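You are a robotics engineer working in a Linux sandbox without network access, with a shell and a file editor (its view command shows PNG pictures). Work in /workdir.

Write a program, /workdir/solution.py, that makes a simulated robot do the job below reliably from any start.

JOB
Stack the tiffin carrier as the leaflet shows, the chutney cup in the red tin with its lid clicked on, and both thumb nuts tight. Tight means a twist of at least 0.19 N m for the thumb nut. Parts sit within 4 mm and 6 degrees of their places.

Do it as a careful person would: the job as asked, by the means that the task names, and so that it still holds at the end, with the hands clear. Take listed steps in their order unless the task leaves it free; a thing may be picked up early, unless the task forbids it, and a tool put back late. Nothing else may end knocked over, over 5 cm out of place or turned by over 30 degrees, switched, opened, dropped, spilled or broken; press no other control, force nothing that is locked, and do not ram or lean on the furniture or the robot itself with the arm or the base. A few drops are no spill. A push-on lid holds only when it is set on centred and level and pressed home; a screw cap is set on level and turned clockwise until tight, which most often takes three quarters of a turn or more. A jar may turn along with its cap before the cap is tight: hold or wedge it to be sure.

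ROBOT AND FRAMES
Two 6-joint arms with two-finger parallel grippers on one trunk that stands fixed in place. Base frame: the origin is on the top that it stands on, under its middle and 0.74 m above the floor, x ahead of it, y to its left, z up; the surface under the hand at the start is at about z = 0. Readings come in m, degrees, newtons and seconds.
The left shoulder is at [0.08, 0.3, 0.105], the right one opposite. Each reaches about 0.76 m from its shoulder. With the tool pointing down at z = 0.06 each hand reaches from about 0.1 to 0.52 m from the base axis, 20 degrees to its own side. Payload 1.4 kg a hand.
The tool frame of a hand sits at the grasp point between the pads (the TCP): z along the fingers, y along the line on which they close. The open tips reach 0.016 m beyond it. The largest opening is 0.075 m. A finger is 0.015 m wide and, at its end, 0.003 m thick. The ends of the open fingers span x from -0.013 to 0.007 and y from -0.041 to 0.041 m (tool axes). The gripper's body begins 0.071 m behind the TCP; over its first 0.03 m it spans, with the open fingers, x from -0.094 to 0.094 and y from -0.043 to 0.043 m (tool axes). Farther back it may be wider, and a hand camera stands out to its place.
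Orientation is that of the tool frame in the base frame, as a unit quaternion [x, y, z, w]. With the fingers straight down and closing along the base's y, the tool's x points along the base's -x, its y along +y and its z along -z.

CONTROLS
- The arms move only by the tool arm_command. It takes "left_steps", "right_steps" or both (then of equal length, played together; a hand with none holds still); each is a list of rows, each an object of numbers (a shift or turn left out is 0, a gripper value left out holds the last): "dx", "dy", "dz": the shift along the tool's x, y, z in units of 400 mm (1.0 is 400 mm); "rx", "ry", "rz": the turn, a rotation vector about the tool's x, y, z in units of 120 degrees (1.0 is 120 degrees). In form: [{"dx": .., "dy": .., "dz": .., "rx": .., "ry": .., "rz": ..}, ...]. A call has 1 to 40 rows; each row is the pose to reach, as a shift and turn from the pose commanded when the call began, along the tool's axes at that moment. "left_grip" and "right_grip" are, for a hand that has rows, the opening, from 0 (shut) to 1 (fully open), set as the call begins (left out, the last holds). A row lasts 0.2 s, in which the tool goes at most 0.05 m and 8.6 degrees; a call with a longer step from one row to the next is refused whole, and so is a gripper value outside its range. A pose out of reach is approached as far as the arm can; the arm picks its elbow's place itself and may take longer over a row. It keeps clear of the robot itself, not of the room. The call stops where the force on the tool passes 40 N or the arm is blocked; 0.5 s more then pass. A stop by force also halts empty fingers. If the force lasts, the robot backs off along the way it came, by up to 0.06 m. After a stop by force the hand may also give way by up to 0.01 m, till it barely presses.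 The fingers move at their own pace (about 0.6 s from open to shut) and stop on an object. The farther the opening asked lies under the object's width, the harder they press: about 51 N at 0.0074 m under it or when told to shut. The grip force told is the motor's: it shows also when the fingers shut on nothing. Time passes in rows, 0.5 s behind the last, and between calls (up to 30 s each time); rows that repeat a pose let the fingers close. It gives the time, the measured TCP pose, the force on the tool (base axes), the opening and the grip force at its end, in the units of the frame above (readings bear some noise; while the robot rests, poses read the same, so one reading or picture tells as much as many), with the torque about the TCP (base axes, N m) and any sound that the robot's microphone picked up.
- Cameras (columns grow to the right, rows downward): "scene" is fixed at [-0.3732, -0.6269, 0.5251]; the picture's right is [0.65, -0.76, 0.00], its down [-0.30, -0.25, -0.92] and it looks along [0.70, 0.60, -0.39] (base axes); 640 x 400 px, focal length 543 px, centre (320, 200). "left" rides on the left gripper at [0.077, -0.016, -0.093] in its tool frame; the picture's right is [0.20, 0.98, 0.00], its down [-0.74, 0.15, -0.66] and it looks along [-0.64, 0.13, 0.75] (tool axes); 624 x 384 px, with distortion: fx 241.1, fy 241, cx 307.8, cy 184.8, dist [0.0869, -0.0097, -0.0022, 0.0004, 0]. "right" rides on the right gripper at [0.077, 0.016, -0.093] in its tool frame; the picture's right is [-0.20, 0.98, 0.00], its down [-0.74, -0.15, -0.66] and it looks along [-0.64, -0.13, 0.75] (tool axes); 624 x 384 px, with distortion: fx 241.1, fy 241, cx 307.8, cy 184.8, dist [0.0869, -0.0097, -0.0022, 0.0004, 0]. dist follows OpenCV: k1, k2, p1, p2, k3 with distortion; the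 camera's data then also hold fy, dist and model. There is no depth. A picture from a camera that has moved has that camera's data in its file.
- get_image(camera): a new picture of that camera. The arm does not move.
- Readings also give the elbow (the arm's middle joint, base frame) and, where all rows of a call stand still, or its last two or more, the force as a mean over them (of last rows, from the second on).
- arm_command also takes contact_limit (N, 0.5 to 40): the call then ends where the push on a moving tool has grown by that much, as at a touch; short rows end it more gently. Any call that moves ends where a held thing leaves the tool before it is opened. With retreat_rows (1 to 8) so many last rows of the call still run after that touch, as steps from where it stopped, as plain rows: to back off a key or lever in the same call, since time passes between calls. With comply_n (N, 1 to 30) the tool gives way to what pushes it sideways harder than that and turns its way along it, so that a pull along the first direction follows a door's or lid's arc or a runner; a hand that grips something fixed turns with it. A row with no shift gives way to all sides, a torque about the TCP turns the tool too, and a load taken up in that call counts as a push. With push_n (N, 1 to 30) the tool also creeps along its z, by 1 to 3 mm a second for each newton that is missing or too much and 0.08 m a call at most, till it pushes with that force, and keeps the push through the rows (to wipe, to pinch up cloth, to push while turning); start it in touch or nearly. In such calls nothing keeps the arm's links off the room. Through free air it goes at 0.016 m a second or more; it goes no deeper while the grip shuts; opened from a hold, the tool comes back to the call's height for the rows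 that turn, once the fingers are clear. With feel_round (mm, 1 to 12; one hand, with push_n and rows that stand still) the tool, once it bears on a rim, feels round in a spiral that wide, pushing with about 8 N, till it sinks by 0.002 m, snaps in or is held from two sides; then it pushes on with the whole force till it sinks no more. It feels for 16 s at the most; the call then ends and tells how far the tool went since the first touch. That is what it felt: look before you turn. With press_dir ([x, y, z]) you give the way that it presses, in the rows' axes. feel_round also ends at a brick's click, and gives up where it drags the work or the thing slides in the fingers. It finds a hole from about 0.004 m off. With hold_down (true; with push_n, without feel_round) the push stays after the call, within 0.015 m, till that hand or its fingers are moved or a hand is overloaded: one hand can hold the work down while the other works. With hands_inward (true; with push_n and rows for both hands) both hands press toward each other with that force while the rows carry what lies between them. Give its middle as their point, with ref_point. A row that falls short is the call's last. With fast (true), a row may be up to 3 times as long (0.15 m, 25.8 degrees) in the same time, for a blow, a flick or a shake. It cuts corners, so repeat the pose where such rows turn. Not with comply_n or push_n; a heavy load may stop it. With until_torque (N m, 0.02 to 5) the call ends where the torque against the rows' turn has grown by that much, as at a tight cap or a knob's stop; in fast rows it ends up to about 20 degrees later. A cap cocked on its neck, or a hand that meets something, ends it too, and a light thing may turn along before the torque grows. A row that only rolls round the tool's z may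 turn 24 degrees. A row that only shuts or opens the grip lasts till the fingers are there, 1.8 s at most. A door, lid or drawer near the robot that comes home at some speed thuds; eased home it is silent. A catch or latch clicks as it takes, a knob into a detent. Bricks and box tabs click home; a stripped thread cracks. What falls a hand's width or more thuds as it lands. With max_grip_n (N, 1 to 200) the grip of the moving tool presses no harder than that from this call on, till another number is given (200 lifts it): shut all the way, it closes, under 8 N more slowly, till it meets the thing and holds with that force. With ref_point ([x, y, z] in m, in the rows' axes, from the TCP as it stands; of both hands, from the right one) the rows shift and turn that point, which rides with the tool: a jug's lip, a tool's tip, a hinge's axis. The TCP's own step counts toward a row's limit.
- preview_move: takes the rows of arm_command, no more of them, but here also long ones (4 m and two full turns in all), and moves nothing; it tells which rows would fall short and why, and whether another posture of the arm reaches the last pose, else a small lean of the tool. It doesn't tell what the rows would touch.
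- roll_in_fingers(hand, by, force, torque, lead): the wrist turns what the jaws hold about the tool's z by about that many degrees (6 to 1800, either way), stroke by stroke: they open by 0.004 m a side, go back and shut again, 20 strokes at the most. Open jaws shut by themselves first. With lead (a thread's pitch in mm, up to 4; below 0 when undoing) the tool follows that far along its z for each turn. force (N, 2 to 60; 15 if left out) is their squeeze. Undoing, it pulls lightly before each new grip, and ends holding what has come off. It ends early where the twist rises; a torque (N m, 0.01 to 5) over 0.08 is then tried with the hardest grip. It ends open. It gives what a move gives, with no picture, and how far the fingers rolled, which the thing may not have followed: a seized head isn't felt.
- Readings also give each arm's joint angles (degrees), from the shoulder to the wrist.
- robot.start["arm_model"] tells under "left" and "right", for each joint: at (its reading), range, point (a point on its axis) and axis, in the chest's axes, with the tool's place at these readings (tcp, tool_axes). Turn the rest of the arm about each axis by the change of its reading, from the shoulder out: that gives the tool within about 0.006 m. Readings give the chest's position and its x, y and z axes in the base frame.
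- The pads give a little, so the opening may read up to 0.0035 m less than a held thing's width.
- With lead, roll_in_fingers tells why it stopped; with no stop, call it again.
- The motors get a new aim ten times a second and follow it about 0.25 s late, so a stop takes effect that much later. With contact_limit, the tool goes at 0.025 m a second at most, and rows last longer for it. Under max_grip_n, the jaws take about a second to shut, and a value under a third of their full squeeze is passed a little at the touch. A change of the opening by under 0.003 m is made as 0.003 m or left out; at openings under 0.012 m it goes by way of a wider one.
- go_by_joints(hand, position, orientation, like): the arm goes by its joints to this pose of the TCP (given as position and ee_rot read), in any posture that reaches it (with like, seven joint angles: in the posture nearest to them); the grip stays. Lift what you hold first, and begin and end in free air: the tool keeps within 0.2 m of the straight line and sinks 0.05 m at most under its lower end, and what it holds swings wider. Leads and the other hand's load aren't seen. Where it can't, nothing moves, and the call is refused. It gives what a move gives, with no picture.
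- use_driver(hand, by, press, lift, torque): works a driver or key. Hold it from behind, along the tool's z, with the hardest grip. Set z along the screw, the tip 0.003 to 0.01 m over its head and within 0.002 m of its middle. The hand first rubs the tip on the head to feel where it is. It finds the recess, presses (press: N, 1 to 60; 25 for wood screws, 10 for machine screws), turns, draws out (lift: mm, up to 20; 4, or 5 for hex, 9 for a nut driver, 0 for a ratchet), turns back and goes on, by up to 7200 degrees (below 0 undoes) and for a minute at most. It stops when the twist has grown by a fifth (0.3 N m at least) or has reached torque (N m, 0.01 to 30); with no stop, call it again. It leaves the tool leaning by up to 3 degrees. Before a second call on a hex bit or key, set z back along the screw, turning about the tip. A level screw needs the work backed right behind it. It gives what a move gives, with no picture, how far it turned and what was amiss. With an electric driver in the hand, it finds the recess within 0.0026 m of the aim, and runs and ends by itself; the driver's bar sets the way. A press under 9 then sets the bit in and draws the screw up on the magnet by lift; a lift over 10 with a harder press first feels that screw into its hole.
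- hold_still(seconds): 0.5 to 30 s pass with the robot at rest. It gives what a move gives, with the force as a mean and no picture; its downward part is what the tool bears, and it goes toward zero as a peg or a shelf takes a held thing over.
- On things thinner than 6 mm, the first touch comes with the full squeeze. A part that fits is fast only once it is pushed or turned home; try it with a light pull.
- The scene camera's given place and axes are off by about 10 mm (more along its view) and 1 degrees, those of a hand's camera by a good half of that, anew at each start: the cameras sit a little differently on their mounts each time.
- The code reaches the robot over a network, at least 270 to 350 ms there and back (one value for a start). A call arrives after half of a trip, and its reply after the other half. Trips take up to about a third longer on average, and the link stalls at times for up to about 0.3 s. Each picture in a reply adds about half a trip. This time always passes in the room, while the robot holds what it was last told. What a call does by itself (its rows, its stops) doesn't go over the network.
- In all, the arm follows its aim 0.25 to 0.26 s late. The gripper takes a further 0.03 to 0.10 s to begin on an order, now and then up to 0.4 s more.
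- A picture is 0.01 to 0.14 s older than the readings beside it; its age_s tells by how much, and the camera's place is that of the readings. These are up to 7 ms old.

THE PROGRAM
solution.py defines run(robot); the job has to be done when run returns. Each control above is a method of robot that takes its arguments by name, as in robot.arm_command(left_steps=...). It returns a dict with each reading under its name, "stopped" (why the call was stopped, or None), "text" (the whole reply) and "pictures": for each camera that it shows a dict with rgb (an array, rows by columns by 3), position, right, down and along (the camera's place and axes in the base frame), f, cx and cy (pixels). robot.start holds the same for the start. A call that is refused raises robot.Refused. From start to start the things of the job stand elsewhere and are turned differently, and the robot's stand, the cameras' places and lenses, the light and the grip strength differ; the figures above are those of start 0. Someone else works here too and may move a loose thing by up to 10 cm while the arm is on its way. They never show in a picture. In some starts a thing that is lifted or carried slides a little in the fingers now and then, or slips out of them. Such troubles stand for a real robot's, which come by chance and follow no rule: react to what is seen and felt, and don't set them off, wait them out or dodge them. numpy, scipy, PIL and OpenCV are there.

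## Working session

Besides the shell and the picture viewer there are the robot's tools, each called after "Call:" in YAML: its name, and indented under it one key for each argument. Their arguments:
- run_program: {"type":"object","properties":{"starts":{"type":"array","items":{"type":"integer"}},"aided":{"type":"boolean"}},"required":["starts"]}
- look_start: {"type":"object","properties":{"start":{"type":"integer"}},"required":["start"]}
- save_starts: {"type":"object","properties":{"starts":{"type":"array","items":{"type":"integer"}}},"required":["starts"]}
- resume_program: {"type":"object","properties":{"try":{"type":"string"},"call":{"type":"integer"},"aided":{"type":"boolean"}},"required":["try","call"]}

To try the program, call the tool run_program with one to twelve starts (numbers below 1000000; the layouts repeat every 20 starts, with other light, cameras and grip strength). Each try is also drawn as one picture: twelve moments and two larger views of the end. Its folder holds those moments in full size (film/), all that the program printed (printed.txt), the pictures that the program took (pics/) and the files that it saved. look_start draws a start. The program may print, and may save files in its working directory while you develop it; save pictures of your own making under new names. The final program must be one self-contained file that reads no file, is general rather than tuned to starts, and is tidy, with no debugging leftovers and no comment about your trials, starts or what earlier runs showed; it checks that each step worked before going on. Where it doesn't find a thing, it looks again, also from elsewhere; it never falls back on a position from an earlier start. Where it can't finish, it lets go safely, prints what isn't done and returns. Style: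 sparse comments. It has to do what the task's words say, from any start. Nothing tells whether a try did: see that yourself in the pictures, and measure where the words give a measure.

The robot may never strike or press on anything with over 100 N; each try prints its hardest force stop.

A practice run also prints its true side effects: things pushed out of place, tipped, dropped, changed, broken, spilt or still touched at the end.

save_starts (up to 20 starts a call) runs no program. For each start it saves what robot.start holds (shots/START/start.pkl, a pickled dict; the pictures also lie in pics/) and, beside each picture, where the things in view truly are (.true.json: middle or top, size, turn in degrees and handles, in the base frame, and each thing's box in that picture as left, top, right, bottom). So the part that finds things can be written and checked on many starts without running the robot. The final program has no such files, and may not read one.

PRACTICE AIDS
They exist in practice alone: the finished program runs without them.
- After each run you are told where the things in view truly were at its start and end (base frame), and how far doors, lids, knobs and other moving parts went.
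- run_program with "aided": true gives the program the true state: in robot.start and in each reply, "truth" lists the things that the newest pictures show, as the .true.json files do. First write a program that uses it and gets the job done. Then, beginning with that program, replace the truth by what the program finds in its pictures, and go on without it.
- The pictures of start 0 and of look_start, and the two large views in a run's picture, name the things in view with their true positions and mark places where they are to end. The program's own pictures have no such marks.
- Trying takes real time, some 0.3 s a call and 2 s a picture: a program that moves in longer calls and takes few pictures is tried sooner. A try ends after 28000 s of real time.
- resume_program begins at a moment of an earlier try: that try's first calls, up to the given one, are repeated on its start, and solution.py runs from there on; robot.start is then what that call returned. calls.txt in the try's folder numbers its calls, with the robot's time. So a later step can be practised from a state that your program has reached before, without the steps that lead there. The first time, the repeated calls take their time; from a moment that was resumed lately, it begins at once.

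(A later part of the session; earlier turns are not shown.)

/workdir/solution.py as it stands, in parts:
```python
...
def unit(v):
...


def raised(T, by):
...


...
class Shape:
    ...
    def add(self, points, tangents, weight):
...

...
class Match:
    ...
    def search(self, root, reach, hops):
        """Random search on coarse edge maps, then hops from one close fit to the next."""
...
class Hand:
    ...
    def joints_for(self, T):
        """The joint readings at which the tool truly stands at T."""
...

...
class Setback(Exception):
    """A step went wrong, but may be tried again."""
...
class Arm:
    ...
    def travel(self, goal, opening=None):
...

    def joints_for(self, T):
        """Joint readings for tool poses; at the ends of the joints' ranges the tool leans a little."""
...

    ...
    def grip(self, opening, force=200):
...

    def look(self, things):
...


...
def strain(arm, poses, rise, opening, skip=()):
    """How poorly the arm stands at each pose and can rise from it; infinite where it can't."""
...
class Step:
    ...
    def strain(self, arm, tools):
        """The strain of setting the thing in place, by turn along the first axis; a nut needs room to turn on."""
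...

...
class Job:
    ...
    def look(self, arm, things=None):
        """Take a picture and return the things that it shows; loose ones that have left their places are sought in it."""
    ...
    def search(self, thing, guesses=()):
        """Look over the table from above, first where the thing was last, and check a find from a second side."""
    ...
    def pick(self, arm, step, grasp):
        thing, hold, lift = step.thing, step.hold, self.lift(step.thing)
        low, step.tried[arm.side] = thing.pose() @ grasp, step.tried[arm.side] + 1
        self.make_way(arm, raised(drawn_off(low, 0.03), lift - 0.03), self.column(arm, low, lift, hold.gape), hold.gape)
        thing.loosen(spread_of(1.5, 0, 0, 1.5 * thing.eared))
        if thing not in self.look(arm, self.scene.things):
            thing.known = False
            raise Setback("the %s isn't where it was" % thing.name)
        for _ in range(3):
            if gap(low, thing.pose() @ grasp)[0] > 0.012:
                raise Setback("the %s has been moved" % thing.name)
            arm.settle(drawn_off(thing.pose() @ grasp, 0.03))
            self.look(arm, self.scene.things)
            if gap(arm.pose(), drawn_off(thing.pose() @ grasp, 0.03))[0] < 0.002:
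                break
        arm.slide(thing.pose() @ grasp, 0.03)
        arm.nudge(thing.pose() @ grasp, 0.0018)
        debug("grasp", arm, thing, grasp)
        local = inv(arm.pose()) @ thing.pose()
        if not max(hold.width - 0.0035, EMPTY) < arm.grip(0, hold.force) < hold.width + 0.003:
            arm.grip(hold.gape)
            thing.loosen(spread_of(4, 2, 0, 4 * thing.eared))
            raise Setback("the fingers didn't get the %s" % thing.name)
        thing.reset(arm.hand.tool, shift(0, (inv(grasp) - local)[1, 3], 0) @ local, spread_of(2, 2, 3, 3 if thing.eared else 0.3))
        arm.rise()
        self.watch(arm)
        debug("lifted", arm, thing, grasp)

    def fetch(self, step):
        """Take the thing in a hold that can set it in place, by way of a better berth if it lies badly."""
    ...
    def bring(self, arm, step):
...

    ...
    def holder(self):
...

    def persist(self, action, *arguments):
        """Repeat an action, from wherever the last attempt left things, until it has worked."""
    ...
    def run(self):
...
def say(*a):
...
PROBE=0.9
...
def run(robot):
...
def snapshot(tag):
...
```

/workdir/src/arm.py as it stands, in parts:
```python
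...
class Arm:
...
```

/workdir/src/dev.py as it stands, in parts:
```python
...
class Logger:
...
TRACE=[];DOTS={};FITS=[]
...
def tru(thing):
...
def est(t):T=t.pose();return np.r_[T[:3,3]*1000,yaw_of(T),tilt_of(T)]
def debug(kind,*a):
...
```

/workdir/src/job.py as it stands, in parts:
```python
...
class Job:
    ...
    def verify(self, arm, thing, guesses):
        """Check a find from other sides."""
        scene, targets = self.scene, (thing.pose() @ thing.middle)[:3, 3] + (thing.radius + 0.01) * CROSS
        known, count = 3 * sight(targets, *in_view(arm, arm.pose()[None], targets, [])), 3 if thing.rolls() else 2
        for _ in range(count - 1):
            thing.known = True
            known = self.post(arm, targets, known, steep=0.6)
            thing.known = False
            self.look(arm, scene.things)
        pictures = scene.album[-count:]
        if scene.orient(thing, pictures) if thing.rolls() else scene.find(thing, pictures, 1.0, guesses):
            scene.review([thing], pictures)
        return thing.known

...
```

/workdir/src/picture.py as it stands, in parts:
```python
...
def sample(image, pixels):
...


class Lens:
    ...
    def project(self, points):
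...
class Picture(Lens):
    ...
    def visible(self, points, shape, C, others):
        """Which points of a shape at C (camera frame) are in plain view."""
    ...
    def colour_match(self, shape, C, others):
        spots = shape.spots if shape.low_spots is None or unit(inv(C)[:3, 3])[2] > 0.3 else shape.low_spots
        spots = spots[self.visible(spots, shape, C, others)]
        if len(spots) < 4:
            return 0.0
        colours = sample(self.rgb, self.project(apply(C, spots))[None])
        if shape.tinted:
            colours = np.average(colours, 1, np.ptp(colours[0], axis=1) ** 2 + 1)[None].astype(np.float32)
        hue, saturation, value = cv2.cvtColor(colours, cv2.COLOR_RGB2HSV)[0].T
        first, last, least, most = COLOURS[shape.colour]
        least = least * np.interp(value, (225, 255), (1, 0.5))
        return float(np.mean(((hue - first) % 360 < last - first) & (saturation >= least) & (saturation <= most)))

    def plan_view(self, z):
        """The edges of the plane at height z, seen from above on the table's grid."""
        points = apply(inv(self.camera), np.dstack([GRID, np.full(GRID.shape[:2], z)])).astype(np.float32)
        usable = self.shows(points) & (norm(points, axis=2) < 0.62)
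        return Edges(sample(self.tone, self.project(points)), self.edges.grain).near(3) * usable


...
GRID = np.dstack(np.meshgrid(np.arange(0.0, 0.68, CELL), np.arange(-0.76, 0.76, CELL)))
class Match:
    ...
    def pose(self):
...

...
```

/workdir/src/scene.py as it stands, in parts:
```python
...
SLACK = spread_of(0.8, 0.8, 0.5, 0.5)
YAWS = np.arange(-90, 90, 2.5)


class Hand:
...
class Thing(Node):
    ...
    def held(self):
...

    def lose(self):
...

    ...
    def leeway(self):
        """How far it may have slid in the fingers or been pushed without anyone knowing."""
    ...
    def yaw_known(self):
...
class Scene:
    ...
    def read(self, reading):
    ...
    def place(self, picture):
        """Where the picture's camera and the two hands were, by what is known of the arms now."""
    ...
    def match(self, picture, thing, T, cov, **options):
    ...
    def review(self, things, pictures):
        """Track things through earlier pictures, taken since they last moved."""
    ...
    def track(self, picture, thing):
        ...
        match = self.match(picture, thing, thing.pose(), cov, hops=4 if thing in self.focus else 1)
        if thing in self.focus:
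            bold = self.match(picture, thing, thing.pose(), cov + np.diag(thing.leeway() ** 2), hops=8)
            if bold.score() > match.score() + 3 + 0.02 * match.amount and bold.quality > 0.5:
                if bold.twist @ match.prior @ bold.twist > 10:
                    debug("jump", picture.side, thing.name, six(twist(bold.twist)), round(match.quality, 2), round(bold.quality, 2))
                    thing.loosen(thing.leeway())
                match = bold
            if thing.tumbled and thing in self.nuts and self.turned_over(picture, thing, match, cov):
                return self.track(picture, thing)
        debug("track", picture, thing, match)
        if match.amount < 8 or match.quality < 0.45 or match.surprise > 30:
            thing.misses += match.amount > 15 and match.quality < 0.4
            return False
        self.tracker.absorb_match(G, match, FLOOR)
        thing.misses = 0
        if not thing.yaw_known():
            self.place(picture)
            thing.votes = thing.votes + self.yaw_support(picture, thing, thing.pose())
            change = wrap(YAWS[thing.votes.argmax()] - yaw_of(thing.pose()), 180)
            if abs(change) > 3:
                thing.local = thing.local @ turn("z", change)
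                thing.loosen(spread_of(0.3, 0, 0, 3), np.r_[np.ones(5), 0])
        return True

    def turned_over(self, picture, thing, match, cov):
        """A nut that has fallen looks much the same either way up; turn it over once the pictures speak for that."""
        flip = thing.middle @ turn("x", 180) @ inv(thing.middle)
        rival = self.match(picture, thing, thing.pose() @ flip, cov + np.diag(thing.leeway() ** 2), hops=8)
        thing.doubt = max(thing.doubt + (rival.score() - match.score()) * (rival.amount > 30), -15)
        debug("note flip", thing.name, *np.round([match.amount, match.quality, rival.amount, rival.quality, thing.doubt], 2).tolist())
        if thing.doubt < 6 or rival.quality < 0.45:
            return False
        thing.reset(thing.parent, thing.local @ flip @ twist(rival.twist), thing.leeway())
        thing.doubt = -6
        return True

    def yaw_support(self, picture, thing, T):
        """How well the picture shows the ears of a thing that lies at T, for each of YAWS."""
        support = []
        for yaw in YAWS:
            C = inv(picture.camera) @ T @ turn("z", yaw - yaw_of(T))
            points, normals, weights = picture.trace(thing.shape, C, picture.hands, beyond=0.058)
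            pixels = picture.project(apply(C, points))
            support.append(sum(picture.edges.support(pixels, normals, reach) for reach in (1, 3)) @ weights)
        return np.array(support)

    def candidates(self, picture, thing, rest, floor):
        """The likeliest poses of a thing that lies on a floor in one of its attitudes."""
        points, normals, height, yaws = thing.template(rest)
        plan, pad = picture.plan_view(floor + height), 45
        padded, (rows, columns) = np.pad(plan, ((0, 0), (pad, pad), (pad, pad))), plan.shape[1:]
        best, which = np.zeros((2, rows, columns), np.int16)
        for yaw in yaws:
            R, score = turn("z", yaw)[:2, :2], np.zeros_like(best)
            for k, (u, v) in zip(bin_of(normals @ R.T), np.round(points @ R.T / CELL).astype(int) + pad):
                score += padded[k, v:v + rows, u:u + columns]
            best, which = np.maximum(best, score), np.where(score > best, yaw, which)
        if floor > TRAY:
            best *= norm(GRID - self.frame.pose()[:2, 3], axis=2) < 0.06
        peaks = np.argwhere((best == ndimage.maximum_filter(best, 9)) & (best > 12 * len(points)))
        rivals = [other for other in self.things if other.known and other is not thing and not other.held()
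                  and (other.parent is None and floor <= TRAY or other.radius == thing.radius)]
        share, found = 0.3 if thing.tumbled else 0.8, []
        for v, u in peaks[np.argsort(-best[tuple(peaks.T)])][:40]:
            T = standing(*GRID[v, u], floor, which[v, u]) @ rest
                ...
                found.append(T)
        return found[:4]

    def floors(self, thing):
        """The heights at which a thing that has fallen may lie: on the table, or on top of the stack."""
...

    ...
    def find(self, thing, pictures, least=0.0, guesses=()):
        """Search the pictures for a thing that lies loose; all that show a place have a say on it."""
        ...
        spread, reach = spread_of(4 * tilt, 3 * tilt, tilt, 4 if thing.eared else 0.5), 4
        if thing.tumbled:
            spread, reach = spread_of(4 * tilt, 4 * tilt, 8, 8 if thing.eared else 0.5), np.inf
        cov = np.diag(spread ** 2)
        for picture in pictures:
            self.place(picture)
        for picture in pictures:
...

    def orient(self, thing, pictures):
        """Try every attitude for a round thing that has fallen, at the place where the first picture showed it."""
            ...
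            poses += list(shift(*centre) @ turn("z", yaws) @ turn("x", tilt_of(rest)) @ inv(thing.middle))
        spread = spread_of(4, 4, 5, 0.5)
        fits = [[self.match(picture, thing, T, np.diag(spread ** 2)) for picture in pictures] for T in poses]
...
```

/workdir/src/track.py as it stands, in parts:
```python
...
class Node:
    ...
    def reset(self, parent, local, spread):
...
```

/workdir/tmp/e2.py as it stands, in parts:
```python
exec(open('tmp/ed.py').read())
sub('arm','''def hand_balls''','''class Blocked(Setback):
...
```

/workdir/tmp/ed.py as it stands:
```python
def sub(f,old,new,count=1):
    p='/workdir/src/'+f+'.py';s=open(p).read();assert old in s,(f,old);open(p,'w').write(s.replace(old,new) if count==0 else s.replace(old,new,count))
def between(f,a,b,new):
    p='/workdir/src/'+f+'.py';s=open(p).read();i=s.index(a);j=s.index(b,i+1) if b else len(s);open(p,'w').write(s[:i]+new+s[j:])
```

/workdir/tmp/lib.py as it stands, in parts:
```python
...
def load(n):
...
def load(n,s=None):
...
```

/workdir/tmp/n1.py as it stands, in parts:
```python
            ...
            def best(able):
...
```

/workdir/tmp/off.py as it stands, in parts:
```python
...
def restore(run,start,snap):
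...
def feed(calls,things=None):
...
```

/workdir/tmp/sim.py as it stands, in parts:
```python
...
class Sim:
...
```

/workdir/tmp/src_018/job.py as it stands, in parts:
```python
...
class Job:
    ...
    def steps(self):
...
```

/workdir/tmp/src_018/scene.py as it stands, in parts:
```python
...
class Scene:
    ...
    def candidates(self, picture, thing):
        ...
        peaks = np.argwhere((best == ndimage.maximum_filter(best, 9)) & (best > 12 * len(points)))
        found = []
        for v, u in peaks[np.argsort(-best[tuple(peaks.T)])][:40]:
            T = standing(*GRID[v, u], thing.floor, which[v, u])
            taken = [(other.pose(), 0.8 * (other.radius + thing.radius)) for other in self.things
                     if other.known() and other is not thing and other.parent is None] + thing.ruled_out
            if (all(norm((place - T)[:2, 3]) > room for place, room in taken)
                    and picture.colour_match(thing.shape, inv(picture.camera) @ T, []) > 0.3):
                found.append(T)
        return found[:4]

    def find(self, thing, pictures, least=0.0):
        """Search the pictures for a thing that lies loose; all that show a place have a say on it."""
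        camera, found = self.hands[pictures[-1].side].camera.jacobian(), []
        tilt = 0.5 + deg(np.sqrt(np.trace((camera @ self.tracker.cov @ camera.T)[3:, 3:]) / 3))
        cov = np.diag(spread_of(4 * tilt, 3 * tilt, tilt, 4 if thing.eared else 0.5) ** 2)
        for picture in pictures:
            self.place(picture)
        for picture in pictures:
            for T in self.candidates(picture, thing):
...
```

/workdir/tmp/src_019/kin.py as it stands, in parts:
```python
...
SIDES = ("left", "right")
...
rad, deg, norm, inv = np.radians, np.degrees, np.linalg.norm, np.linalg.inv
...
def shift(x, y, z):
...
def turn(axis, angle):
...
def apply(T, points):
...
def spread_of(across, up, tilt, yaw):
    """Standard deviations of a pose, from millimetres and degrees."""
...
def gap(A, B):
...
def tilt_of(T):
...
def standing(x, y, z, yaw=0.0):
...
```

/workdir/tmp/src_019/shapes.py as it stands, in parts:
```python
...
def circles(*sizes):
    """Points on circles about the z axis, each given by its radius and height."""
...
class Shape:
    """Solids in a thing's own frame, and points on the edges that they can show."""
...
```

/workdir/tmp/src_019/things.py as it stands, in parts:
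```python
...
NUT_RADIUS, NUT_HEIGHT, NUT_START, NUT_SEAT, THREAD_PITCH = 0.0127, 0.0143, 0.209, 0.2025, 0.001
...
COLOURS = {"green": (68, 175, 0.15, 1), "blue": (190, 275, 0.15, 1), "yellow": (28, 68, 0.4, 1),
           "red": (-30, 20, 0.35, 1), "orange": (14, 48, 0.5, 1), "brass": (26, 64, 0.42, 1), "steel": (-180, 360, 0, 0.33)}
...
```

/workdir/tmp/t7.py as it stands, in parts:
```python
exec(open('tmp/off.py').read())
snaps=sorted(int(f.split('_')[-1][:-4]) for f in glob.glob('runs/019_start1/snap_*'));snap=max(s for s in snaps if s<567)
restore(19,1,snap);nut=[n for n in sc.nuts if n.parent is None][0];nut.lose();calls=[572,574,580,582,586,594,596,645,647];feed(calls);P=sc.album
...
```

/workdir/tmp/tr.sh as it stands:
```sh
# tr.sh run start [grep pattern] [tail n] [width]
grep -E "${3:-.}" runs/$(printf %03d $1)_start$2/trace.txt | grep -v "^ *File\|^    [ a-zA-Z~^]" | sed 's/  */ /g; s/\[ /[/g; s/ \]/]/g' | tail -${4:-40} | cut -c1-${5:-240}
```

```bash
cd /workdir; sh tmp/tr.sh 999 1 'orient|flip|refound|SIM|setback|grasp|lifted' 400 230 | head -24;  python tmp/crop.py 999 1 "$(grep -E 'note (flip|orient)' runs/999_start1/trace.txt | awk '{print $1}' | uniq | head -8 | paste -sd,)" .38 .024 .017 60 4
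```

```text
 14 32.6 grasp left first thumb nut off [-0.1 -0.1 0.1 0. 0. 0.1] lean 35 open 41.4 [310. 74.5 4. -93. 0.] [310, 74, 4, 0, -93, 0]
 17 36.4 lifted left first thumb nut off [-0. -0.1 0. -0.2 -0.1 0.2] lean 35 open 25.9 [310. 74.4 90.1 -93. 0.3] [310, 74, 90, 0, -93, 0]
 17 36.4 SIM dropped first thumb nut [380.1 24.3 16.7 100. 90.]
 19 44.2 setback it slipped out of the fingers
 24 65.2 refound second thumb nut [242. 58. 4. 0. 0.] [253, 77, 4, 0, -93, 0]
 26 70.4 refound second thumb nut [250. 70. 4. 0. 0.] [253, 77, 4, 0, -93, 0]
 28 77.2 note orient 99 [-0.98, -0.13, -0.16] [(2, 0.63, 1.0), (-4, 0.34, 0.31), (5, 0.66, 1.0)]
 28 77.2 note orient 90 [-0.87, -0.5, 0.0] [(-1, 0.36, 0.62), (-3, 0.36, 0.29), (2, 0.61, 1.0)]
 28 77.2 note orient 90 [0.97, 0.26, 0.0] [(-1, 0.54, 1.0), (-13, 0.12, 0.0), (8, 0.7, 0.91)]
 28 77.2 note flip first thumb nut 11.87 0.65 8.6 0.61 0.0
 28 77.2 note flip first thumb nut 43.38 0.34 52.71 0.43 2.85
 28 77.2 note flip first thumb nut 44.73 0.67 48.03 0.68 3.72
 28 77.2 refound first thumb nut [385.7 21.2 23.6 -80.5 92.1] [380, 24, 17, 0, 100, 90]
 33 98.0 note flip first thumb nut 55.05 0.79 58.9 0.76 3.56
 35 103.6 note flip first thumb nut 54.86 0.82 57.62 0.69 -1.24
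 37 108.2 note flip first thumb nut 57.08 0.85 59.79 0.71 -8.45
 38 111.6 grasp left first thumb nut off [0. 0.2 0. -0. 0. 0.] lean 45 open 41.4 [394.1 25.9 17.3 -80.1 90.6] [380, 24, 17, 0, 100, 90]
 41 115.4 note flip first thumb nut 43.04 0.88 47.31 0.64 -15.0
 41 115.4 lifted left first thumb nut off [-0.2 0.4 -0.7 0.7 -1.1 0.7] lean 45 open 25.9 [395. 25.2 106.4 -79.6 89.4] [381, 23, 106, 0, 100, 90]
 43 120.6 note flip first thumb nut 44.19 0.78 47.18 0.52 -15.0
 44 125.0 SIM landed first thumb nut [300.3 71.4 18.3 89.1 180.]
 48 129.4 note flip first thumb nut 43.34 0.73 44.87 0.65 -15.0
 52 151.2 note flip first thumb nut 39.25 0.47 38.18 0.47 -14.28
 54 156.6 note flip first thumb nut 47.71 0.38 43.0 0.44 -11.67Traceback (most recent call last):
  File "/workdir/tmp/crop.py", line 7, in <module>
    im=np.pad(rgb,((300,300),(300,300),(0,0)))[u[1]+300-h:u[1]+300+h,u[0]+300-h:u[0]+300+h];im=cv2.resize(im,(360,360),interpolation=cv2.INTER_CUBIC);cv2.putText(im,f'{c}{cam[0]}',(3,15),0,.5,(255,255,0));ims.append(im)
                                                                                               ~~~~~~~~~~^^^^^^^^^^^^^^^^^^^^^^^^^^^^^^^^^^^^^^^^^^^^
cv2.error: OpenCV(4.12.0) /io/opencv/modules/imgproc/src/resize.cpp:4208: error: (-215:Assertion failed) !ssize.empty() in function 'resize'
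```

```bash
cd /workdir; export OMP_NUM_THREADS=1; cat > tmp/e1.py <<'E'
exec(open('tmp/ed.py').read())
between('scene','''            if thing.tumbled and thing in self.nuts and''','''        debug("track", picture, thing, match)''','')
between('scene','''    def turned_over(self''','''    def yaw_support(self''','''    def check_boss(self, picture, nut, match):
        """But for its boss, a nut that has fallen looks the same either way up; turn it over if the boss shows at the other end."""
        C = match.pose() @ nut.middle
        rays = BOSSES - inv(C)[:3, 3]
        x, y, z = (BOSSES + np.linspace(-0.02, 0.02, 41)[:, None, None] * rays / norm(rays, axis=1, keepdims=True)).T
        clear = ~((np.hypot(x, y) < NUT_RADIUS + 0.001) & (np.abs(z) < 0.0062)).any(1)
        clear &= picture.visible(BOSSES, Shape(), C, match.others)
        brass = picture.coloured(nut.shape, picture.project(apply(C, BOSSES)))
        nut.doubt = max(nut.doubt + np.mean(clear * brass * np.sign(BOSSES[:, 2])), -0.4)
        debug("note flip", nut.name, *np.round([match.quality, clear.mean(), np.mean(clear * brass * np.sign(BOSSES[:, 2])), nut.doubt], 2).tolist())
        if nut.doubt > 0.1:
            nut.reset(nut.parent, nut.local @ nut.middle @ turn("x", 180) @ inv(nut.middle), nut.leeway() / 2)
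            nut.doubt = -nut.doubt

''')
sub('scene','''        thing.misses = 0
        if not thing.yaw_known():''','''        thing.misses = 0
        if thing.tumbled and thing in self.nuts:
            self.check_boss(picture, thing, match)
        if not thing.yaw_known():''')
sub('scene','''YAWS = np.arange(-90, 90, 2.5)
''','''YAWS = np.arange(-90, 90, 2.5)
BOSSES = circles(*((radius, z) for radius in (0.003, 0.006) for z in (-0.008, -0.007, 0.007, 0.008)))
''')
between('picture','''        if len(spots) < 4:
            return 0.0''','''    def plan_view''','''        return float(self.coloured(shape, self.project(apply(C, spots))).mean()) if len(spots) > 3 else 0.0

    def coloured(self, shape, pixels):
        colours = sample(self.rgb, pixels[None])
        if shape.tinted:
            colours = np.average(colours, 1, np.ptp(colours[0], axis=1) ** 2 + 1)[None].astype(np.float32)
        hue, saturation, value = cv2.cvtColor(colours, cv2.COLOR_RGB2HSV)[0].T
        first, last, least, most = COLOURS[shape.colour]
        least = least * np.interp(value, (225, 255), (1, 0.5))
        return ((hue - first) % 360 < last - first) & (saturation >= least) & (saturation <= most)

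''')
between('scene','''        rivals = [other for other in self.things if other.known and other is not thing and not other.held()''','''    def floors(self''','''        found = []
        for v, u in peaks[np.argsort(-best[tuple(peaks.T)])][:40]:
            T = standing(*GRID[v, u], floor, which[v, u]) @ rest
            if self.vacant(thing, T) and picture.colour_match(thing.shape, inv(picture.camera) @ T, []) > 0.3:
                found.append(T)
        return found[:4]

    def vacant(self, thing, T):
        """Whether the thing could lie at T, as far as the others go; one that has fallen may lean on them."""
        for other in self.things:
            twin = other.radius == thing.radius
            if other.known and other is not thing and not other.held() and (twin or other.parent is None and T[2, 3] < 0.035):
                share = 0.3 if thing.tumbled and not twin else 0.8
                if norm((other.pose() @ other.middle - T @ thing.middle)[:2, 3]) < share * (other.radius + thing.radius):
                    return False
        return True

''')
E
python tmp/e1.py; cat src/shapes.py | sed -n 1,92p
```

```text
# ---------------------------------------------------------------- shapes

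def circles(*sizes):
    """Points on circles about the z axis, each given by its radius and height."""
    a = np.arange(24) * np.pi / 12
    return np.concatenate([np.c_[r * np.cos(a), r * np.sin(a), np.full(24, z)] for r, z in sizes])


class Shape:
    """Solids in a thing's own frame, and points on the edges that they can show."""

    def __init__(self):
        self.tubes, self.hulls, self.flanks = [], [], []
        self.points, self.tangents, self.weights = np.zeros((0, 3)), np.zeros((0, 3)), np.zeros(0)
        self.colour, self.spots, self.low_spots, self.tinted, self.hides_itself = None, None, None, False, True

    def add(self, points, tangents, weight):
        self.points = np.r_[self.points, points]
        self.tangents = np.r_[self.tangents, tangents]
        self.weights = np.r_[self.weights, np.full(len(points), weight)]

    def ring(self, radius, z, at=np.eye(4), weight=1.0):
        n = int(np.clip(radius * 3600, 24, 110))
        a = (np.arange(n) + 0.5) * 2 * np.pi / n
        c, s = np.cos(a), np.sin(a)
        self.add(apply(at, np.c_[radius * c, radius * s, np.full(n, z)]),
                 np.c_[-s, c, 0 * a] @ at[:3, :3].T * (2 * np.pi * radius / n), weight)

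    def path(self, corners):
        corners = np.array(corners, float)
        for a, b in zip(corners, corners[1:]):
            n = max(2, int(norm(b - a) / 0.0028))
            self.add(a + np.outer((np.arange(n) + 0.5) / n, b - a), np.tile((b - a) / n, (n, 1)), 1.0)

    def tube(self, outer, inner, low, high, at=np.eye(4), flank=1.0):
        self.tubes.append((inv(at), outer, inner, low, high))
        if flank:
            n = max(2, int((high - low) / 0.0035))
            self.flanks.append((at, outer, low + (np.arange(n) + 0.5) * (high - low) / n, (high - low) / n, flank))

    def hull(self, corners):
        self.hulls.append(spatial.ConvexHull(corners).equations)

    def block(self, low, high):
        self.hull([(x, y, z) for x in (low[0], high[0]) for y in (low[1], high[1]) for z in (low[2], high[2])])

    def outline(self, eye):
        """Edge points, their tangents and weights as seen from eye, hidden ones included."""
        points, tangents, weights = [self.points], [self.tangents], [self.weights]
        for at, radius, heights, step, weight in self.flanks:
            e = apply(inv(at), eye)
            distance = np.hypot(e[0], e[1])
            if distance < 1.05 * radius:
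                continue
            for a in np.arctan2(e[1], e[0]) + np.arccos(radius / distance) * np.array([-1, 1]):
                foot = apply(at, (radius * np.cos(a), radius * np.sin(a), 0))
                points.append(foot + np.outer(heights, at[:3, 2]))
                tangents.append(np.tile(at[:3, 2] * step, (len(heights), 1)))
                weights.append(np.full(len(heights), weight))
        return np.concatenate(points), np.concatenate(tangents), np.concatenate(weights)

    def hides(self, points, eye, grow=-0.0003):
        """Which of the points the solids hide from eye."""
        hidden = np.zeros(len(points), bool)
        with np.errstate(divide="ignore", invalid="ignore"):
            for back, outer, inner, low, high in self.tubes:
                p = apply(back, points)
                d = apply(back, eye) - p
                ta, tb = (low - grow - p[:, 2]) / d[:, 2], (high + grow - p[:, 2]) / d[:, 2]
                t0, t1 = np.maximum(np.minimum(ta, tb), 0), np.minimum(np.maximum(ta, tb), 1)
                a, b, c = (d[:, :2] ** 2).sum(1), (p[:, :2] * d[:, :2]).sum(1), (p[:, :2] ** 2).sum(1)
                near, first, last = (a * t * t + 2 * b * t + c for t in (np.clip(-b / a, t0, t1), t0, t1))
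                hidden |= ((t0 < t1) & (near < (outer + grow) ** 2)
                           & (np.maximum(first, last) > (inner - grow) ** 2 * (inner > 0)))
            for planes in self.hulls:
                over = points @ planes[:, :3].T + planes[:, 3] - grow
                rate = (eye - points) @ planes[:, :3].T
                t = -over / rate
                hidden |= (np.where(rate < 0, t, 0).max(1).clip(0) < np.where(rate >= 0, t, 1).min(1).clip(None, 1))
        return hidden

    def distance(self, points):
        distance = np.full(len(points), np.inf)
        for back, outer, inner, low, high in self.tubes:
            x, y, z = apply(back, points).T
            across = np.hypot(x, y)
            across, along = np.maximum(across - outer, inner - across), np.maximum(z - high, low - z)
            distance = np.minimum(distance, np.hypot(across.clip(0), along.clip(0)))
        for planes in self.hulls:
            distance = np.minimum(distance, (points @ planes[:, :3].T + planes[:, 3]).max(1))
        return distance
```

```bash
cd /workdir; export OMP_NUM_THREADS=1; cat > tmp/e1.py <<'E'
exec(open('tmp/ed.py').read())
between('scene','''        for other in self.things:
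            twin =''','''    def floors(self''','''        for other in self.things:
            twins = other in self.nuts and thing in self.nuts
            if other.known and other is not thing and (other.parent is None or twins):
                share = 0.3 if thing.tumbled and not twins else 0.8
                if gap(other.pose() @ other.middle, T @ thing.middle)[0] < share * (other.radius + thing.radius):
                    return False
        return True

''')
sub('scene','''                    if thing.tumbled:
                        T = picture.camera @ match.pose()
''','''                    if thing.tumbled:
                        T = picture.camera @ match.pose()
                        if thing in self.nuts and not self.vacant(thing, T):
                            continue
''')
E
python tmp/e1.py; cat > tmp/t8.py <<'E'
exec(open('tmp/off.py').read())
snaps=sorted(int(f.split('_')[-1][:-4]) for f in glob.glob('runs/019_start1/snap_*'));snap=max(s for s in snaps if s<567)
for calls in ([572,574,580],[580,582,586],[645,647,596],[586,594,596],[594,574,572]):
    restore(19,1,snap);nut=[n for n in sc.nuts if n.parent is None][0];nut.lose();sc.focus=[nut];feed(calls);P=sc.album[-3:];t0=time.time()
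    TRACE.clear();ok=sc.find(nut,P[:1],.2);nut.known=False
    if ok and sc.orient(nut,P):sc.review([nut],P)
    print(calls,ok,nut.known,est(nut),nut.pose()[:3,2],tru(nut),round(time.time()-t0,1));print('\n'.join(x[12:] for x in TRACE if 'cand' not in x))
E
python tmp/t8.py
```

```text
[572, 574, 580] True True [ 269.5   17.9   16.7 -177.1   93.3] [-0.1  1.  -0.1] [270, 26, -4, 30, -176, 90] 6.8
note orient 90 [0.0, 1.0, 0.0] [(10, 0.76, 0.96), (9, 0.57, 1.0), (11, 0.73, 0.79)]
note orient 90 [0.0, -1.0, 0.0] [(8, 0.71, 0.87), (4, 0.47, 1.0), (9, 0.71, 0.83)]
note orient 90 [-0.26, 0.97, 0.0] [(5, 0.59, 0.54), (8, 0.57, 0.9), (7, 0.61, 0.54)]
note flip second thumb nut 0.76 0.0 0.0 0.0
note flip second thumb nut 0.59 0.0 0.0 0.0
note flip second thumb nut 0.72 0.0 0.0 0.0
[580, 582, 586] True True [ 269.1   18.7   17.1 -176.3   91.9] [-0.1  1.  -0. ] [270, 26, -4, 30, -176, 90] 6.7
note orient 90 [0.0, 1.0, 0.0] [(12, 0.73, 0.79), (7, 0.57, 0.97), (8, 0.66, 0.77)]
note orient 93 [0.15, -0.99, -0.05] [(9, 0.69, 0.77), (2, 0.45, 0.96), (6, 0.61, 0.81)]
note orient 90 [-0.26, 0.97, 0.0] [(7, 0.6, 0.58), (6, 0.57, 0.97), (4, 0.53, 0.5)]
note flip second thumb nut 0.74 0.0 0.0 0.0
note flip second thumb nut 0.55 0.01 -0.01 -0.01
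note flip second thumb nut 0.65 0.03 0.0 -0.01
[645, 647, 596] True True [ 274.3   19.8    6.  -179.1   90.2] [-0.  1. -0.] [270, 26, -4, 30, -176, 90] 6.9
note orient 89 [-0.03, 1.0, 0.02] [(15, 0.76, 0.65), (8, 0.62, 0.94), (8, 0.63, 0.67)]
note orient 90 [0.0, 1.0, 0.0] [(15, 0.76, 0.65), (7, 0.58, 0.74), (8, 0.68, 0.33)]
note orient 90 [0.0, -1.0, 0.0] [(15, 0.7, 0.54), (5, 0.51, 0.79), (7, 0.63, 0.24)]
note flip second thumb nut 0.76 0.55 -0.19 -0.19
note flip second thumb nut 0.55 0.05 -0.03 -0.21
note flip second thumb nut 0.59 0.39 -0.06 -0.28
[586, 594, 596] True True [ 269.8   17.7   17.1 -177.4   90.1] [-0.  1. -0.] [270, 26, -4, 30, -176, 90] 6.5
note orient 90 [0.0, 1.0, 0.0] [(9, 0.66, 0.85), (9, 0.72, 1.0), (8, 0.59, 0.92)]
note orient 90 [0.0, -1.0, 0.0] [(6, 0.62, 0.87), (8, 0.71, 1.0), (3, 0.49, 0.35)]
note orient 90 [-0.26, 0.97, 0.0] [(4, 0.53, 0.5), (7, 0.66, 1.0), (6, 0.6, 0.82)]
note flip second thumb nut 0.67 0.01 0.0 0.0
note flip second thumb nut 0.73 0.0 0.0 0.0
note flip second thumb nut 0.49 0.31 0.01 0.01
[594, 574, 572] True True [ 269.5   18.1   17.5 -177.2   92.4] [-0.  1. -0.] [270, 26, -4, 30, -176, 90] 6.5
note orient 90 [0.0, 1.0, 0.0] [(9, 0.71, 1.0), (8, 0.56, 1.0), (6, 0.64, 0.67)]
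note orient 90 [0.0, -1.0, 0.0] [(8, 0.7, 1.0), (5, 0.49, 0.96), (7, 0.7, 0.84)]
note orient 90 [-0.26, 0.97, 0.0] [(6, 0.64, 1.0), (8, 0.57, 0.9), (5, 0.59, 0.54)]
note flip second thumb nut 0.71 0.0 0.0 0.0
note flip second thumb nut 0.58 0.0 0.0 0.0
note flip second thumb nut 0.73 0.0 0.0 0.0
```

```bash
cd /workdir; export OMP_NUM_THREADS=1; cat > tmp/e1.py <<'E'
exec(open('tmp/ed.py').read())
between('scene','''    def orient(self''','''        spread = spread_of(4, 4, 5, 0.5)''','''    def orient(self, thing, pictures, guesses):
        """Try every attitude for a round thing that has fallen, at the place where the first picture showed it."""
        for picture in pictures:
            self.place(picture)
        eye, middle, poses = pictures[0].camera[:3, 3], (thing.pose() @ thing.middle)[:3, 3], list(guesses)
        floor = min(self.floors(thing), key=lambda z: abs(z - middle[2]))
        for T in [thing.pose()] + [turn("z", yaw) @ rest for rest in thing.rests for yaw in range(0, 360, 15 if 1 < tilt_of(rest) < 179 else 360)]:
            T = pose(T[:3, :3], np.zeros(3)) @ inv(thing.middle)
            height = floor - apply(T, thing.shape.points)[:, 2].min()
            poses.append(shift(*eye + (middle - eye) * (height - eye[2]) / (middle[2] - eye[2])) @ T)
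''')
sub('job','scene.orient(thing, pictures)','scene.orient(thing, pictures, guesses)')
sub('scene','for radius in (0.003, 0.006) for z in (-0.008, -0.007, 0.007, 0.008)','for radius in (0.004, 0.0065) for z in (-0.0085, -0.0075, 0.0075, 0.0085)')
sub('scene','NUT_RADIUS + 0.001) & (np.abs(z) < 0.0062)','NUT_RADIUS + 0.0007) & (np.abs(z) < 0.0059)')
sub('scene','if nut.doubt > 0.1:','if nut.doubt > 0.08:')
E
python tmp/e1.py; sed -i 's/sc.orient(nut,P)/sc.orient(nut,P,[])/' tmp/t8.py; python tmp/t8.py | grep -v orient;  (timeout 500 python tmp/sim.py "3,8,9,[drop(3,2,.03,.05,100)],1" "5,8,9,[drop(3,1,-.03,.05,200)],2" > tmp/s1.txt 2>&1 &) ; timeout 500 python tmp/sim.py "4,8,9,[drop(3,3,.03,.05,100)],3" "6,4,5,[drop(3,0,-.03,-.07,200)],4" "7,5,6,[drop(3,0,.08,-.02,200)],5"; cat tmp/s1.txt
```

```text
[572, 574, 580] True True [ 269.5   17.9   16.7 -177.1   93.3] [-0.1  1.  -0.1] [270, 26, -4, 30, -176, 90] 6.6
note flip second thumb nut 0.76 0.09 0.0 0.0
note flip second thumb nut 0.59 0.03 -0.03 -0.03
note flip second thumb nut 0.72 0.09 -0.01 -0.04
[580, 582, 586] True True [ 269.1   18.7   17.1 -176.3   91.9] [-0.1  1.  -0. ] [270, 26, -4, 30, -176, 90] 6.3
note flip second thumb nut 0.74 0.09 -0.02 -0.02
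note flip second thumb nut 0.55 0.11 -0.08 -0.1
note flip second thumb nut 0.65 0.22 -0.03 -0.14
[645, 647, 596] True True [ 274.    19.9    5.7 -179.3   90.2] [-0.  1. -0.] [270, 26, -4, 30, -176, 90] 6.3
note flip second thumb nut 0.76 0.91 -0.27 -0.27
note flip second thumb nut 0.57 0.23 -0.11 -0.39
note flip second thumb nut 0.59 0.75 -0.24 -0.4
[586, 594, 596] True True [ 269.6   17.7   16.9 -177.4   90.1] [-0.  1. -0.] [270, 26, -4, 30, -176, 90] 6.3
note flip second thumb nut 0.67 0.18 -0.02 -0.02
note flip second thumb nut 0.73 0.0 0.0 -0.02
note flip second thumb nut 0.49 0.61 -0.11 -0.13
[594, 574, 572] True True [ 268.9   18.4   17.4 -176.9   91.3] [-0.1  1.  -0. ] [270, 26, -4, 30, -176, 90] 6.2
note flip second thumb nut 0.71 0.0 0.0 0.0
note flip second thumb nut 0.56 0.04 -0.04 -0.04
note flip second thumb nut 0.71 0.06 0.0 -0.04
  ! Unfinished("the first thumb nut can't be found") ['persist:700', 'put:562', 'search:241']
L4 8-9 sim 351s cpu 80s bump 0 nuts [] placed [0] 
     SIM dropped first thumb nut [289.6 -84. 18.3 100. 180. ] 
     setback it slipped out of the fingers
  ! Unfinished("the chutney cup isn't where it was") ['persist:704']
L6 4-5 sim 331s cpu 73s bump 0 nuts [] placed [0] 
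     SIM dropped chutney cup [281.5 -56.2 4. -160. 0. ] 
     setback it slipped out of the fingers 
     refound chutney cup [281.5 -56.4 3.3 -0. 0.2] [282, -56, 4, 0, -160, 0] 
     setback the chutney cup isn't where it was 
     refound chutney cup [281.1 -56.5 3.7 0. 0.3] [282, -56, 4, 0, -160, 0] 
     setback the chutney cup isn't where it was 
     refound chutney cup [281.4 -56.5 3.3 0. 0.4] [282, -56, 4, 0, -160, 0] 
     setback the chutney cup isn't where it was 
     refound chutney cup [281.4 -56.6 3.4 -0. 0.4] [282, -56, 4, 0, -160, 0] 
     setback the chutney cup isn't where it was 
     refound chutney cup [281.6 -56.4 3.1 0. 0.4] [282, -56, 4, 0, -160, 0] 
     setback the chutney cup isn't where it was 
     refound chutney cup [281.5 -56.4 3.4 -0. 0.3] [282, -56, 4, 0, -160, 0] 
     setback the chutney cup isn't where it was
  ! Unfinished('no hand can take the cup lid to its place') ['persist:704']
L7 5-6 sim 221s cpu 64s bump 0 nuts [] placed [0] 
     SIM dropped cup lid [404.1 -149.2 4. -160. 0. ] 
     setback it slipped out of the fingers 
     refound cup lid [404.1 -149.6 3.9 -0. 0.3] [404, -149, 4, 0, -160, 0] 
     relay cup lid [np.float64(inf), np.float64(inf)] 
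     relay cup lid [np.float64(inf), np.float64(inf)] 
     relay cup lid [np.float64(inf), np.float64(inf)] 
     relay cup lid [np.float64(inf), np.float64(inf)] 
     setback no hand can take the cup lid to its place 
     refound cup lid [404.3 -149.4 4.1 -0. 1. ] [404, -149, 4, 0, -160, 0] 
     relay cup lid [np.float64(inf), np.float64(inf)] 
     relay cup lid [np.float64(inf), np.float64(inf)] 
     relay cup lid [np.float64(inf), np.float64(inf)] 
     relay cup lid [np.float64(inf), np.float64(inf)] 
     setback no hand can take the cup lid to its place
L3 8-9 sim 230s cpu 56s bump 0 nuts [0] placed [1] 
     SIM dropped first thumb nut [380.1 24.3 16.7 100. 90. ] 
     setback it slipped out of the fingers 
     refound second thumb nut [242. 58. 4. 0. 0.] [253, 77, 4, 0, -93, 0] 
     refound second thumb nut [250. 70. 4. 0. 0.] [253, 77, 4, 0, -93, 0] 
     refound first thumb nut [376.2 22.9 16.3 101.6 91.3] [380, 24, 17, 0, 100, 90] 
     relay first thumb nut [np.float64(6.62), np.float64(7.03)] 
     SIM landed first thumb nut [311.8 68.3 16.7 29.6 90. ]
L5 8-9 sim 163s cpu 48s bump 0 nuts [0] placed [1] 
     SIM dropped first thumb nut [191.6 34.5 8.3 -160. 36. ] 
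     setback it slipped out of the fingers 
     refound first thumb nut [190.5 33.2 7.9 -163.4 35.5] [192, 35, 8, 0, -160, 36] 
     setback no free way for the right arm
```

```bash
cd /workdir; export OMP_NUM_THREADS=1; cat > tmp/e1.py <<'E'
exec(open('tmp/ed.py').read())
sub('job','''        if thing not in self.look(arm, self.scene.things):
            thing.known = False
            raise Setback("the %s isn't where it was" % thing.name)
        for _ in range(3):''','''        if thing not in self.look(arm, self.scene.things) and (thing.misses or not thing.tumbled):
            thing.known = False
            raise Setback("the %s isn't where it was" % thing.name)
        for _ in range(3):''')
E
python tmp/e1.py; cat > src/x5.py <<'E'

def drops(job,order,seed):
    rng=np.random.default_rng(seed);sc=job.scene;job.persist(job.survey)
    def take(st):
        sc.focus=[st.thing,sc.frame]
        if not st.thing.known:job.search(st.thing)
        arm=job.holder() or job.fetch(st)
        if st.thing.tumbled:
            job.bring(arm,st) if st.base is sc.frame else None
        return arm
    dead=set()
    for k in order:
        st=job.steps[k];t=st.thing
        if k in dead:continue
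        snapshot('drop '+t.name)
        try:
            arm=job.persist(take,st);say('note HELD',t.name,est(t),tru(t))
            def go():
                F=sc.frame.pose()[:3,3];home=HOME.setdefault(k,t.pose()[:3,3].copy());way=unit((F-home)*(1,1,0))
                for _ in range(30):
                    p=home*(1,1,0)+way*rng.uniform(0,.02 if t.eared else .07)+(0,0,rng.uniform(.09,.15 if t.eared else .2))
                    T=shift(*p)@turn('z',rng.uniform(0,360))@turn('x',rng.uniform(0,15 if t.eared else 60))@turn('z',rng.uniform(0,360))@inv(t.local)
                    if np.isfinite(strain(arm,T[None],0.01,.05,[t]))[0]:break
                else:T=raised(arm.pose(),.01)
                if norm((arm.other.pose()-T)[:2,3])<.25:arm.other.travel(arm.other.rest)
                arm.travel(arm.joints_for(T))
            job.persist(go);say('note DROP',t.name,est(t));t.lose();arm.grip(st.hold.gape+.01);LG.hold_still(seconds=1.5)
        except Unfinished as e:
            say('note FAILED',t.name,e,est(t),tru(t));dead.add(k)
            if job.holder():a=job.holder();t.lose();a.grip(.07)
            t.known=False
    for k in set(order)-dead:
        with suppress(Unfinished):job.persist(job.search,job.steps[k].thing)
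HOME={}
def main(robot):
    global JOB,PROBE
    JOB=Job(robot);f=next(t for t in robot.start['truth'] if t['name']=='tiffin frame')['centre']
    def at(x,y):return abs(f[0]*1000-x)+abs(f[1]*1000-y)<6
    if at(286,-25):drops(JOB,[8]*7+[9]*9,1)
    elif at(312,12):drops(JOB,[7,7,7,5,5,5,4,4,4,6,6,0,0,0,8,8,8,8],2)
    else:PROBE=.6;JOB.run()
E
sh build.sh x5 2>&1 | tail -3; cat build.sh; tail -5 solution.py; python - <<'E'
import pickle
for l in (5,6):
    s=pickle.load(open(f'/workdir/shots/{l}/start.pkl','rb'));print(s.keys(), [t['centre'] for t in s.get('truth',[]) if 'frame' in t['name']])
E
python - <<'E'
import pickle
L=pickle.load(open('/workdir/runs/019_start0/log.pkl','rb'));print([(t['name'],t['centre']) for t in L[0][2]['truth']])
E
```

```text
cat: x5: No such file or directory
cd /workdir/src; cat kin.py shapes.py things.py picture.py track.py scene.py arm.py plan.py job.py dev.py $@ > ../solution.py; python -c "import ast;ast.parse(open('/workdir/solution.py').read())"
    for a,v in zip(JOB.arms,d['arms']):vars(a).update(v)
    return JOB
def main(robot):
    global JOB
    JOB=Job(robot);JOB.run()
dict_keys(['stopped', 'text', 'time_s', 'left_position', 'left_ee_rot', 'left_contact_force', 'left_torque', 'left_opening', 'left_grip_force', 'left_joint angles', 'left_elbow', 'right_position', 'right_ee_rot', 'right_contact_force', 'right_torque', 'right_opening', 'right_grip_force', 'right_joint angles', 'right_elbow', 'chest position', 'chest axes', 'pictures', 'arm_model']) []
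dict_keys(['stopped', 'text', 'time_s', 'left_position', 'left_ee_rot', 'left_contact_force', 'left_torque', 'left_opening', 'left_grip_force', 'left_joint angles', 'left_elbow', 'right_position', 'right_ee_rot', 'right_contact_force', 'right_torque', 'right_opening', 'right_grip_force', 'right_joint angles', 'right_elbow', 'chest position', 'chest axes', 'pictures', 'arm_model']) []
[('tiffin frame', [0.378, 0.021, 0.106]), ('green tiffin tin', [0.446, -0.367, 0.028]), ('blue tiffin tin', [0.285, 0.329, 0.028]), ('yellow tiffin tin', [0.297, -0.162, 0.028]), ('red tiffin tin', [0.442, 0.32, 0.028]), ('chutney cup', [0.465, 0.185, 0.016]), ('tiffin lid', [0.442, -0.189, 0.017]), ('tiffin handle', [0.322, -0.357, 0.025]), ('chutney cup lid', [0.385, 0.185, 0.009]), ('thumb nut', [0.324, 0.152, 0.011]), ('thumb nut', [0.263, 0.185, 0.011]), ('small tiffin tray', [0.37, 0.275, 0.006]), ('large tiffin tray', [0.372, -0.278, 0.006]), ('tiffin leaflet', [0.638, 0.314, 0.133])]
```

```bash
cd /workdir; export OMP_NUM_THREADS=1; cat > tmp/t9.py <<'E'
import sys;sys.argv=sys.argv[:1]
exec(open('tmp/sim.py').read());exec(open('src/x5.py').read());CAP=1e9
S=Sim(6,1);S.hold_still=lambda **k:dict(S.r,time_s=S.t);ARMS={h:Arm(S,S.sc,h) for h in SIDES};LG=Logger(S);JOB=Job(LG)
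try:drops(JOB,[7,7,8,8,5,5],1)
finally:print('\n'.join(x[:170] for x in TRACE if any(w in x for w in('HELD','DROP','FAIL','setback','refound','landed'))))
E
timeout 570 python tmp/t9.py 2>&1 | tail -40; sh build.sh x5.py
```

```text
  42  119.4 note HELD handle [ 299.2 -382.8   63.1   98.1    0.1] [300, -384, 62, 0, -82, 0]
  43  124.6 note DROP handle [ 300.1 -372.8  148.1  164.8   14. ]
  43  124.6 SIM landed handle [ 300.1 -374.2    4.   -15.3    0. ]
  49  133.4 refound handle [ 300.3 -372.8    4.3  164.8    0.1] [300, -374, 4, 0, -15, 0]
  60  167.0 note HELD handle [312.5  14.3 227.3 -78.8   0.5] [301, -374, 61, 0, -15, 0]
  61  174.0 note DROP handle [ 299.3 -375.2  140.8  157.2    8.5]
  61  174.0 SIM landed handle [ 299.  -376.9    4.   -23.2    0. ]
  71  195.0 note HELD first thumb nut [320.  186.2  90.6  -0.    0.4] [320, 185, 90, 0, -90, 0]
  72  202.6 note DROP first thumb nut [ 318.1  154.1  104.8 -120.4   12.3]
  72  202.6 SIM landed first thumb nut [318.5 153.2   4.  149.4   0. ]
  81  227.0 refound first thumb nut [318.4 154.6   3.7  -0.    0.1] [319, 153, 4, 0, 149, 0]
  90  249.2 note HELD first thumb nut [299.6  77.9 225.5 -11.4   0. ] [319, 153, 90, 0, 149, 0]
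  91  253.8 note DROP first thumb nut [320.2 184.8 164.7 -58.6  49.8]
  91  253.8 SIM landed first thumb nut [320.1 184.1   8.3 -29.1  36. ]
 101  273.8 note HELD cup lid [385.1 186.5  94.3  -0.    0. ] [385, 185, 94, 0, -90, 0]
 103  283.6 note DROP cup lid [ 367.   143.9  117.2 -143.5   12.7]
 103  283.6 SIM landed cup lid [367.3 143.1   4.  125.3   0. ]
 112  305.0 refound cup lid [367.3 144.3   3.7  -0.    0.1] [367, 143, 4, 0, 125, 0]
 120  323.8 note HELD cup lid [367.7 144.5  94.1   0.    0.1] [367, 143, 94, 0, 125, 0]
 121  330.2 note DROP cup lid [381.5 178.2 131.7 -40.8  40. ]
 121  330.2 SIM landed cup lid [381.2 177.4   4.   86.3   0. ]
 129  344.0 refound first thumb nut [319.8 185.5   8.7 -19.4  36.8] [320, 184, 8, 0, -29, 36]
 137  369.6 refound cup lid [381.1 178.6   3.8   0.    0.2] [381, 177, 4, 0, 86, 0]
 141  379.6 refound handle [ 298.3 -376.     4.5  156.8    0.3] [299, -377, 4, 0, -23, 0]
```

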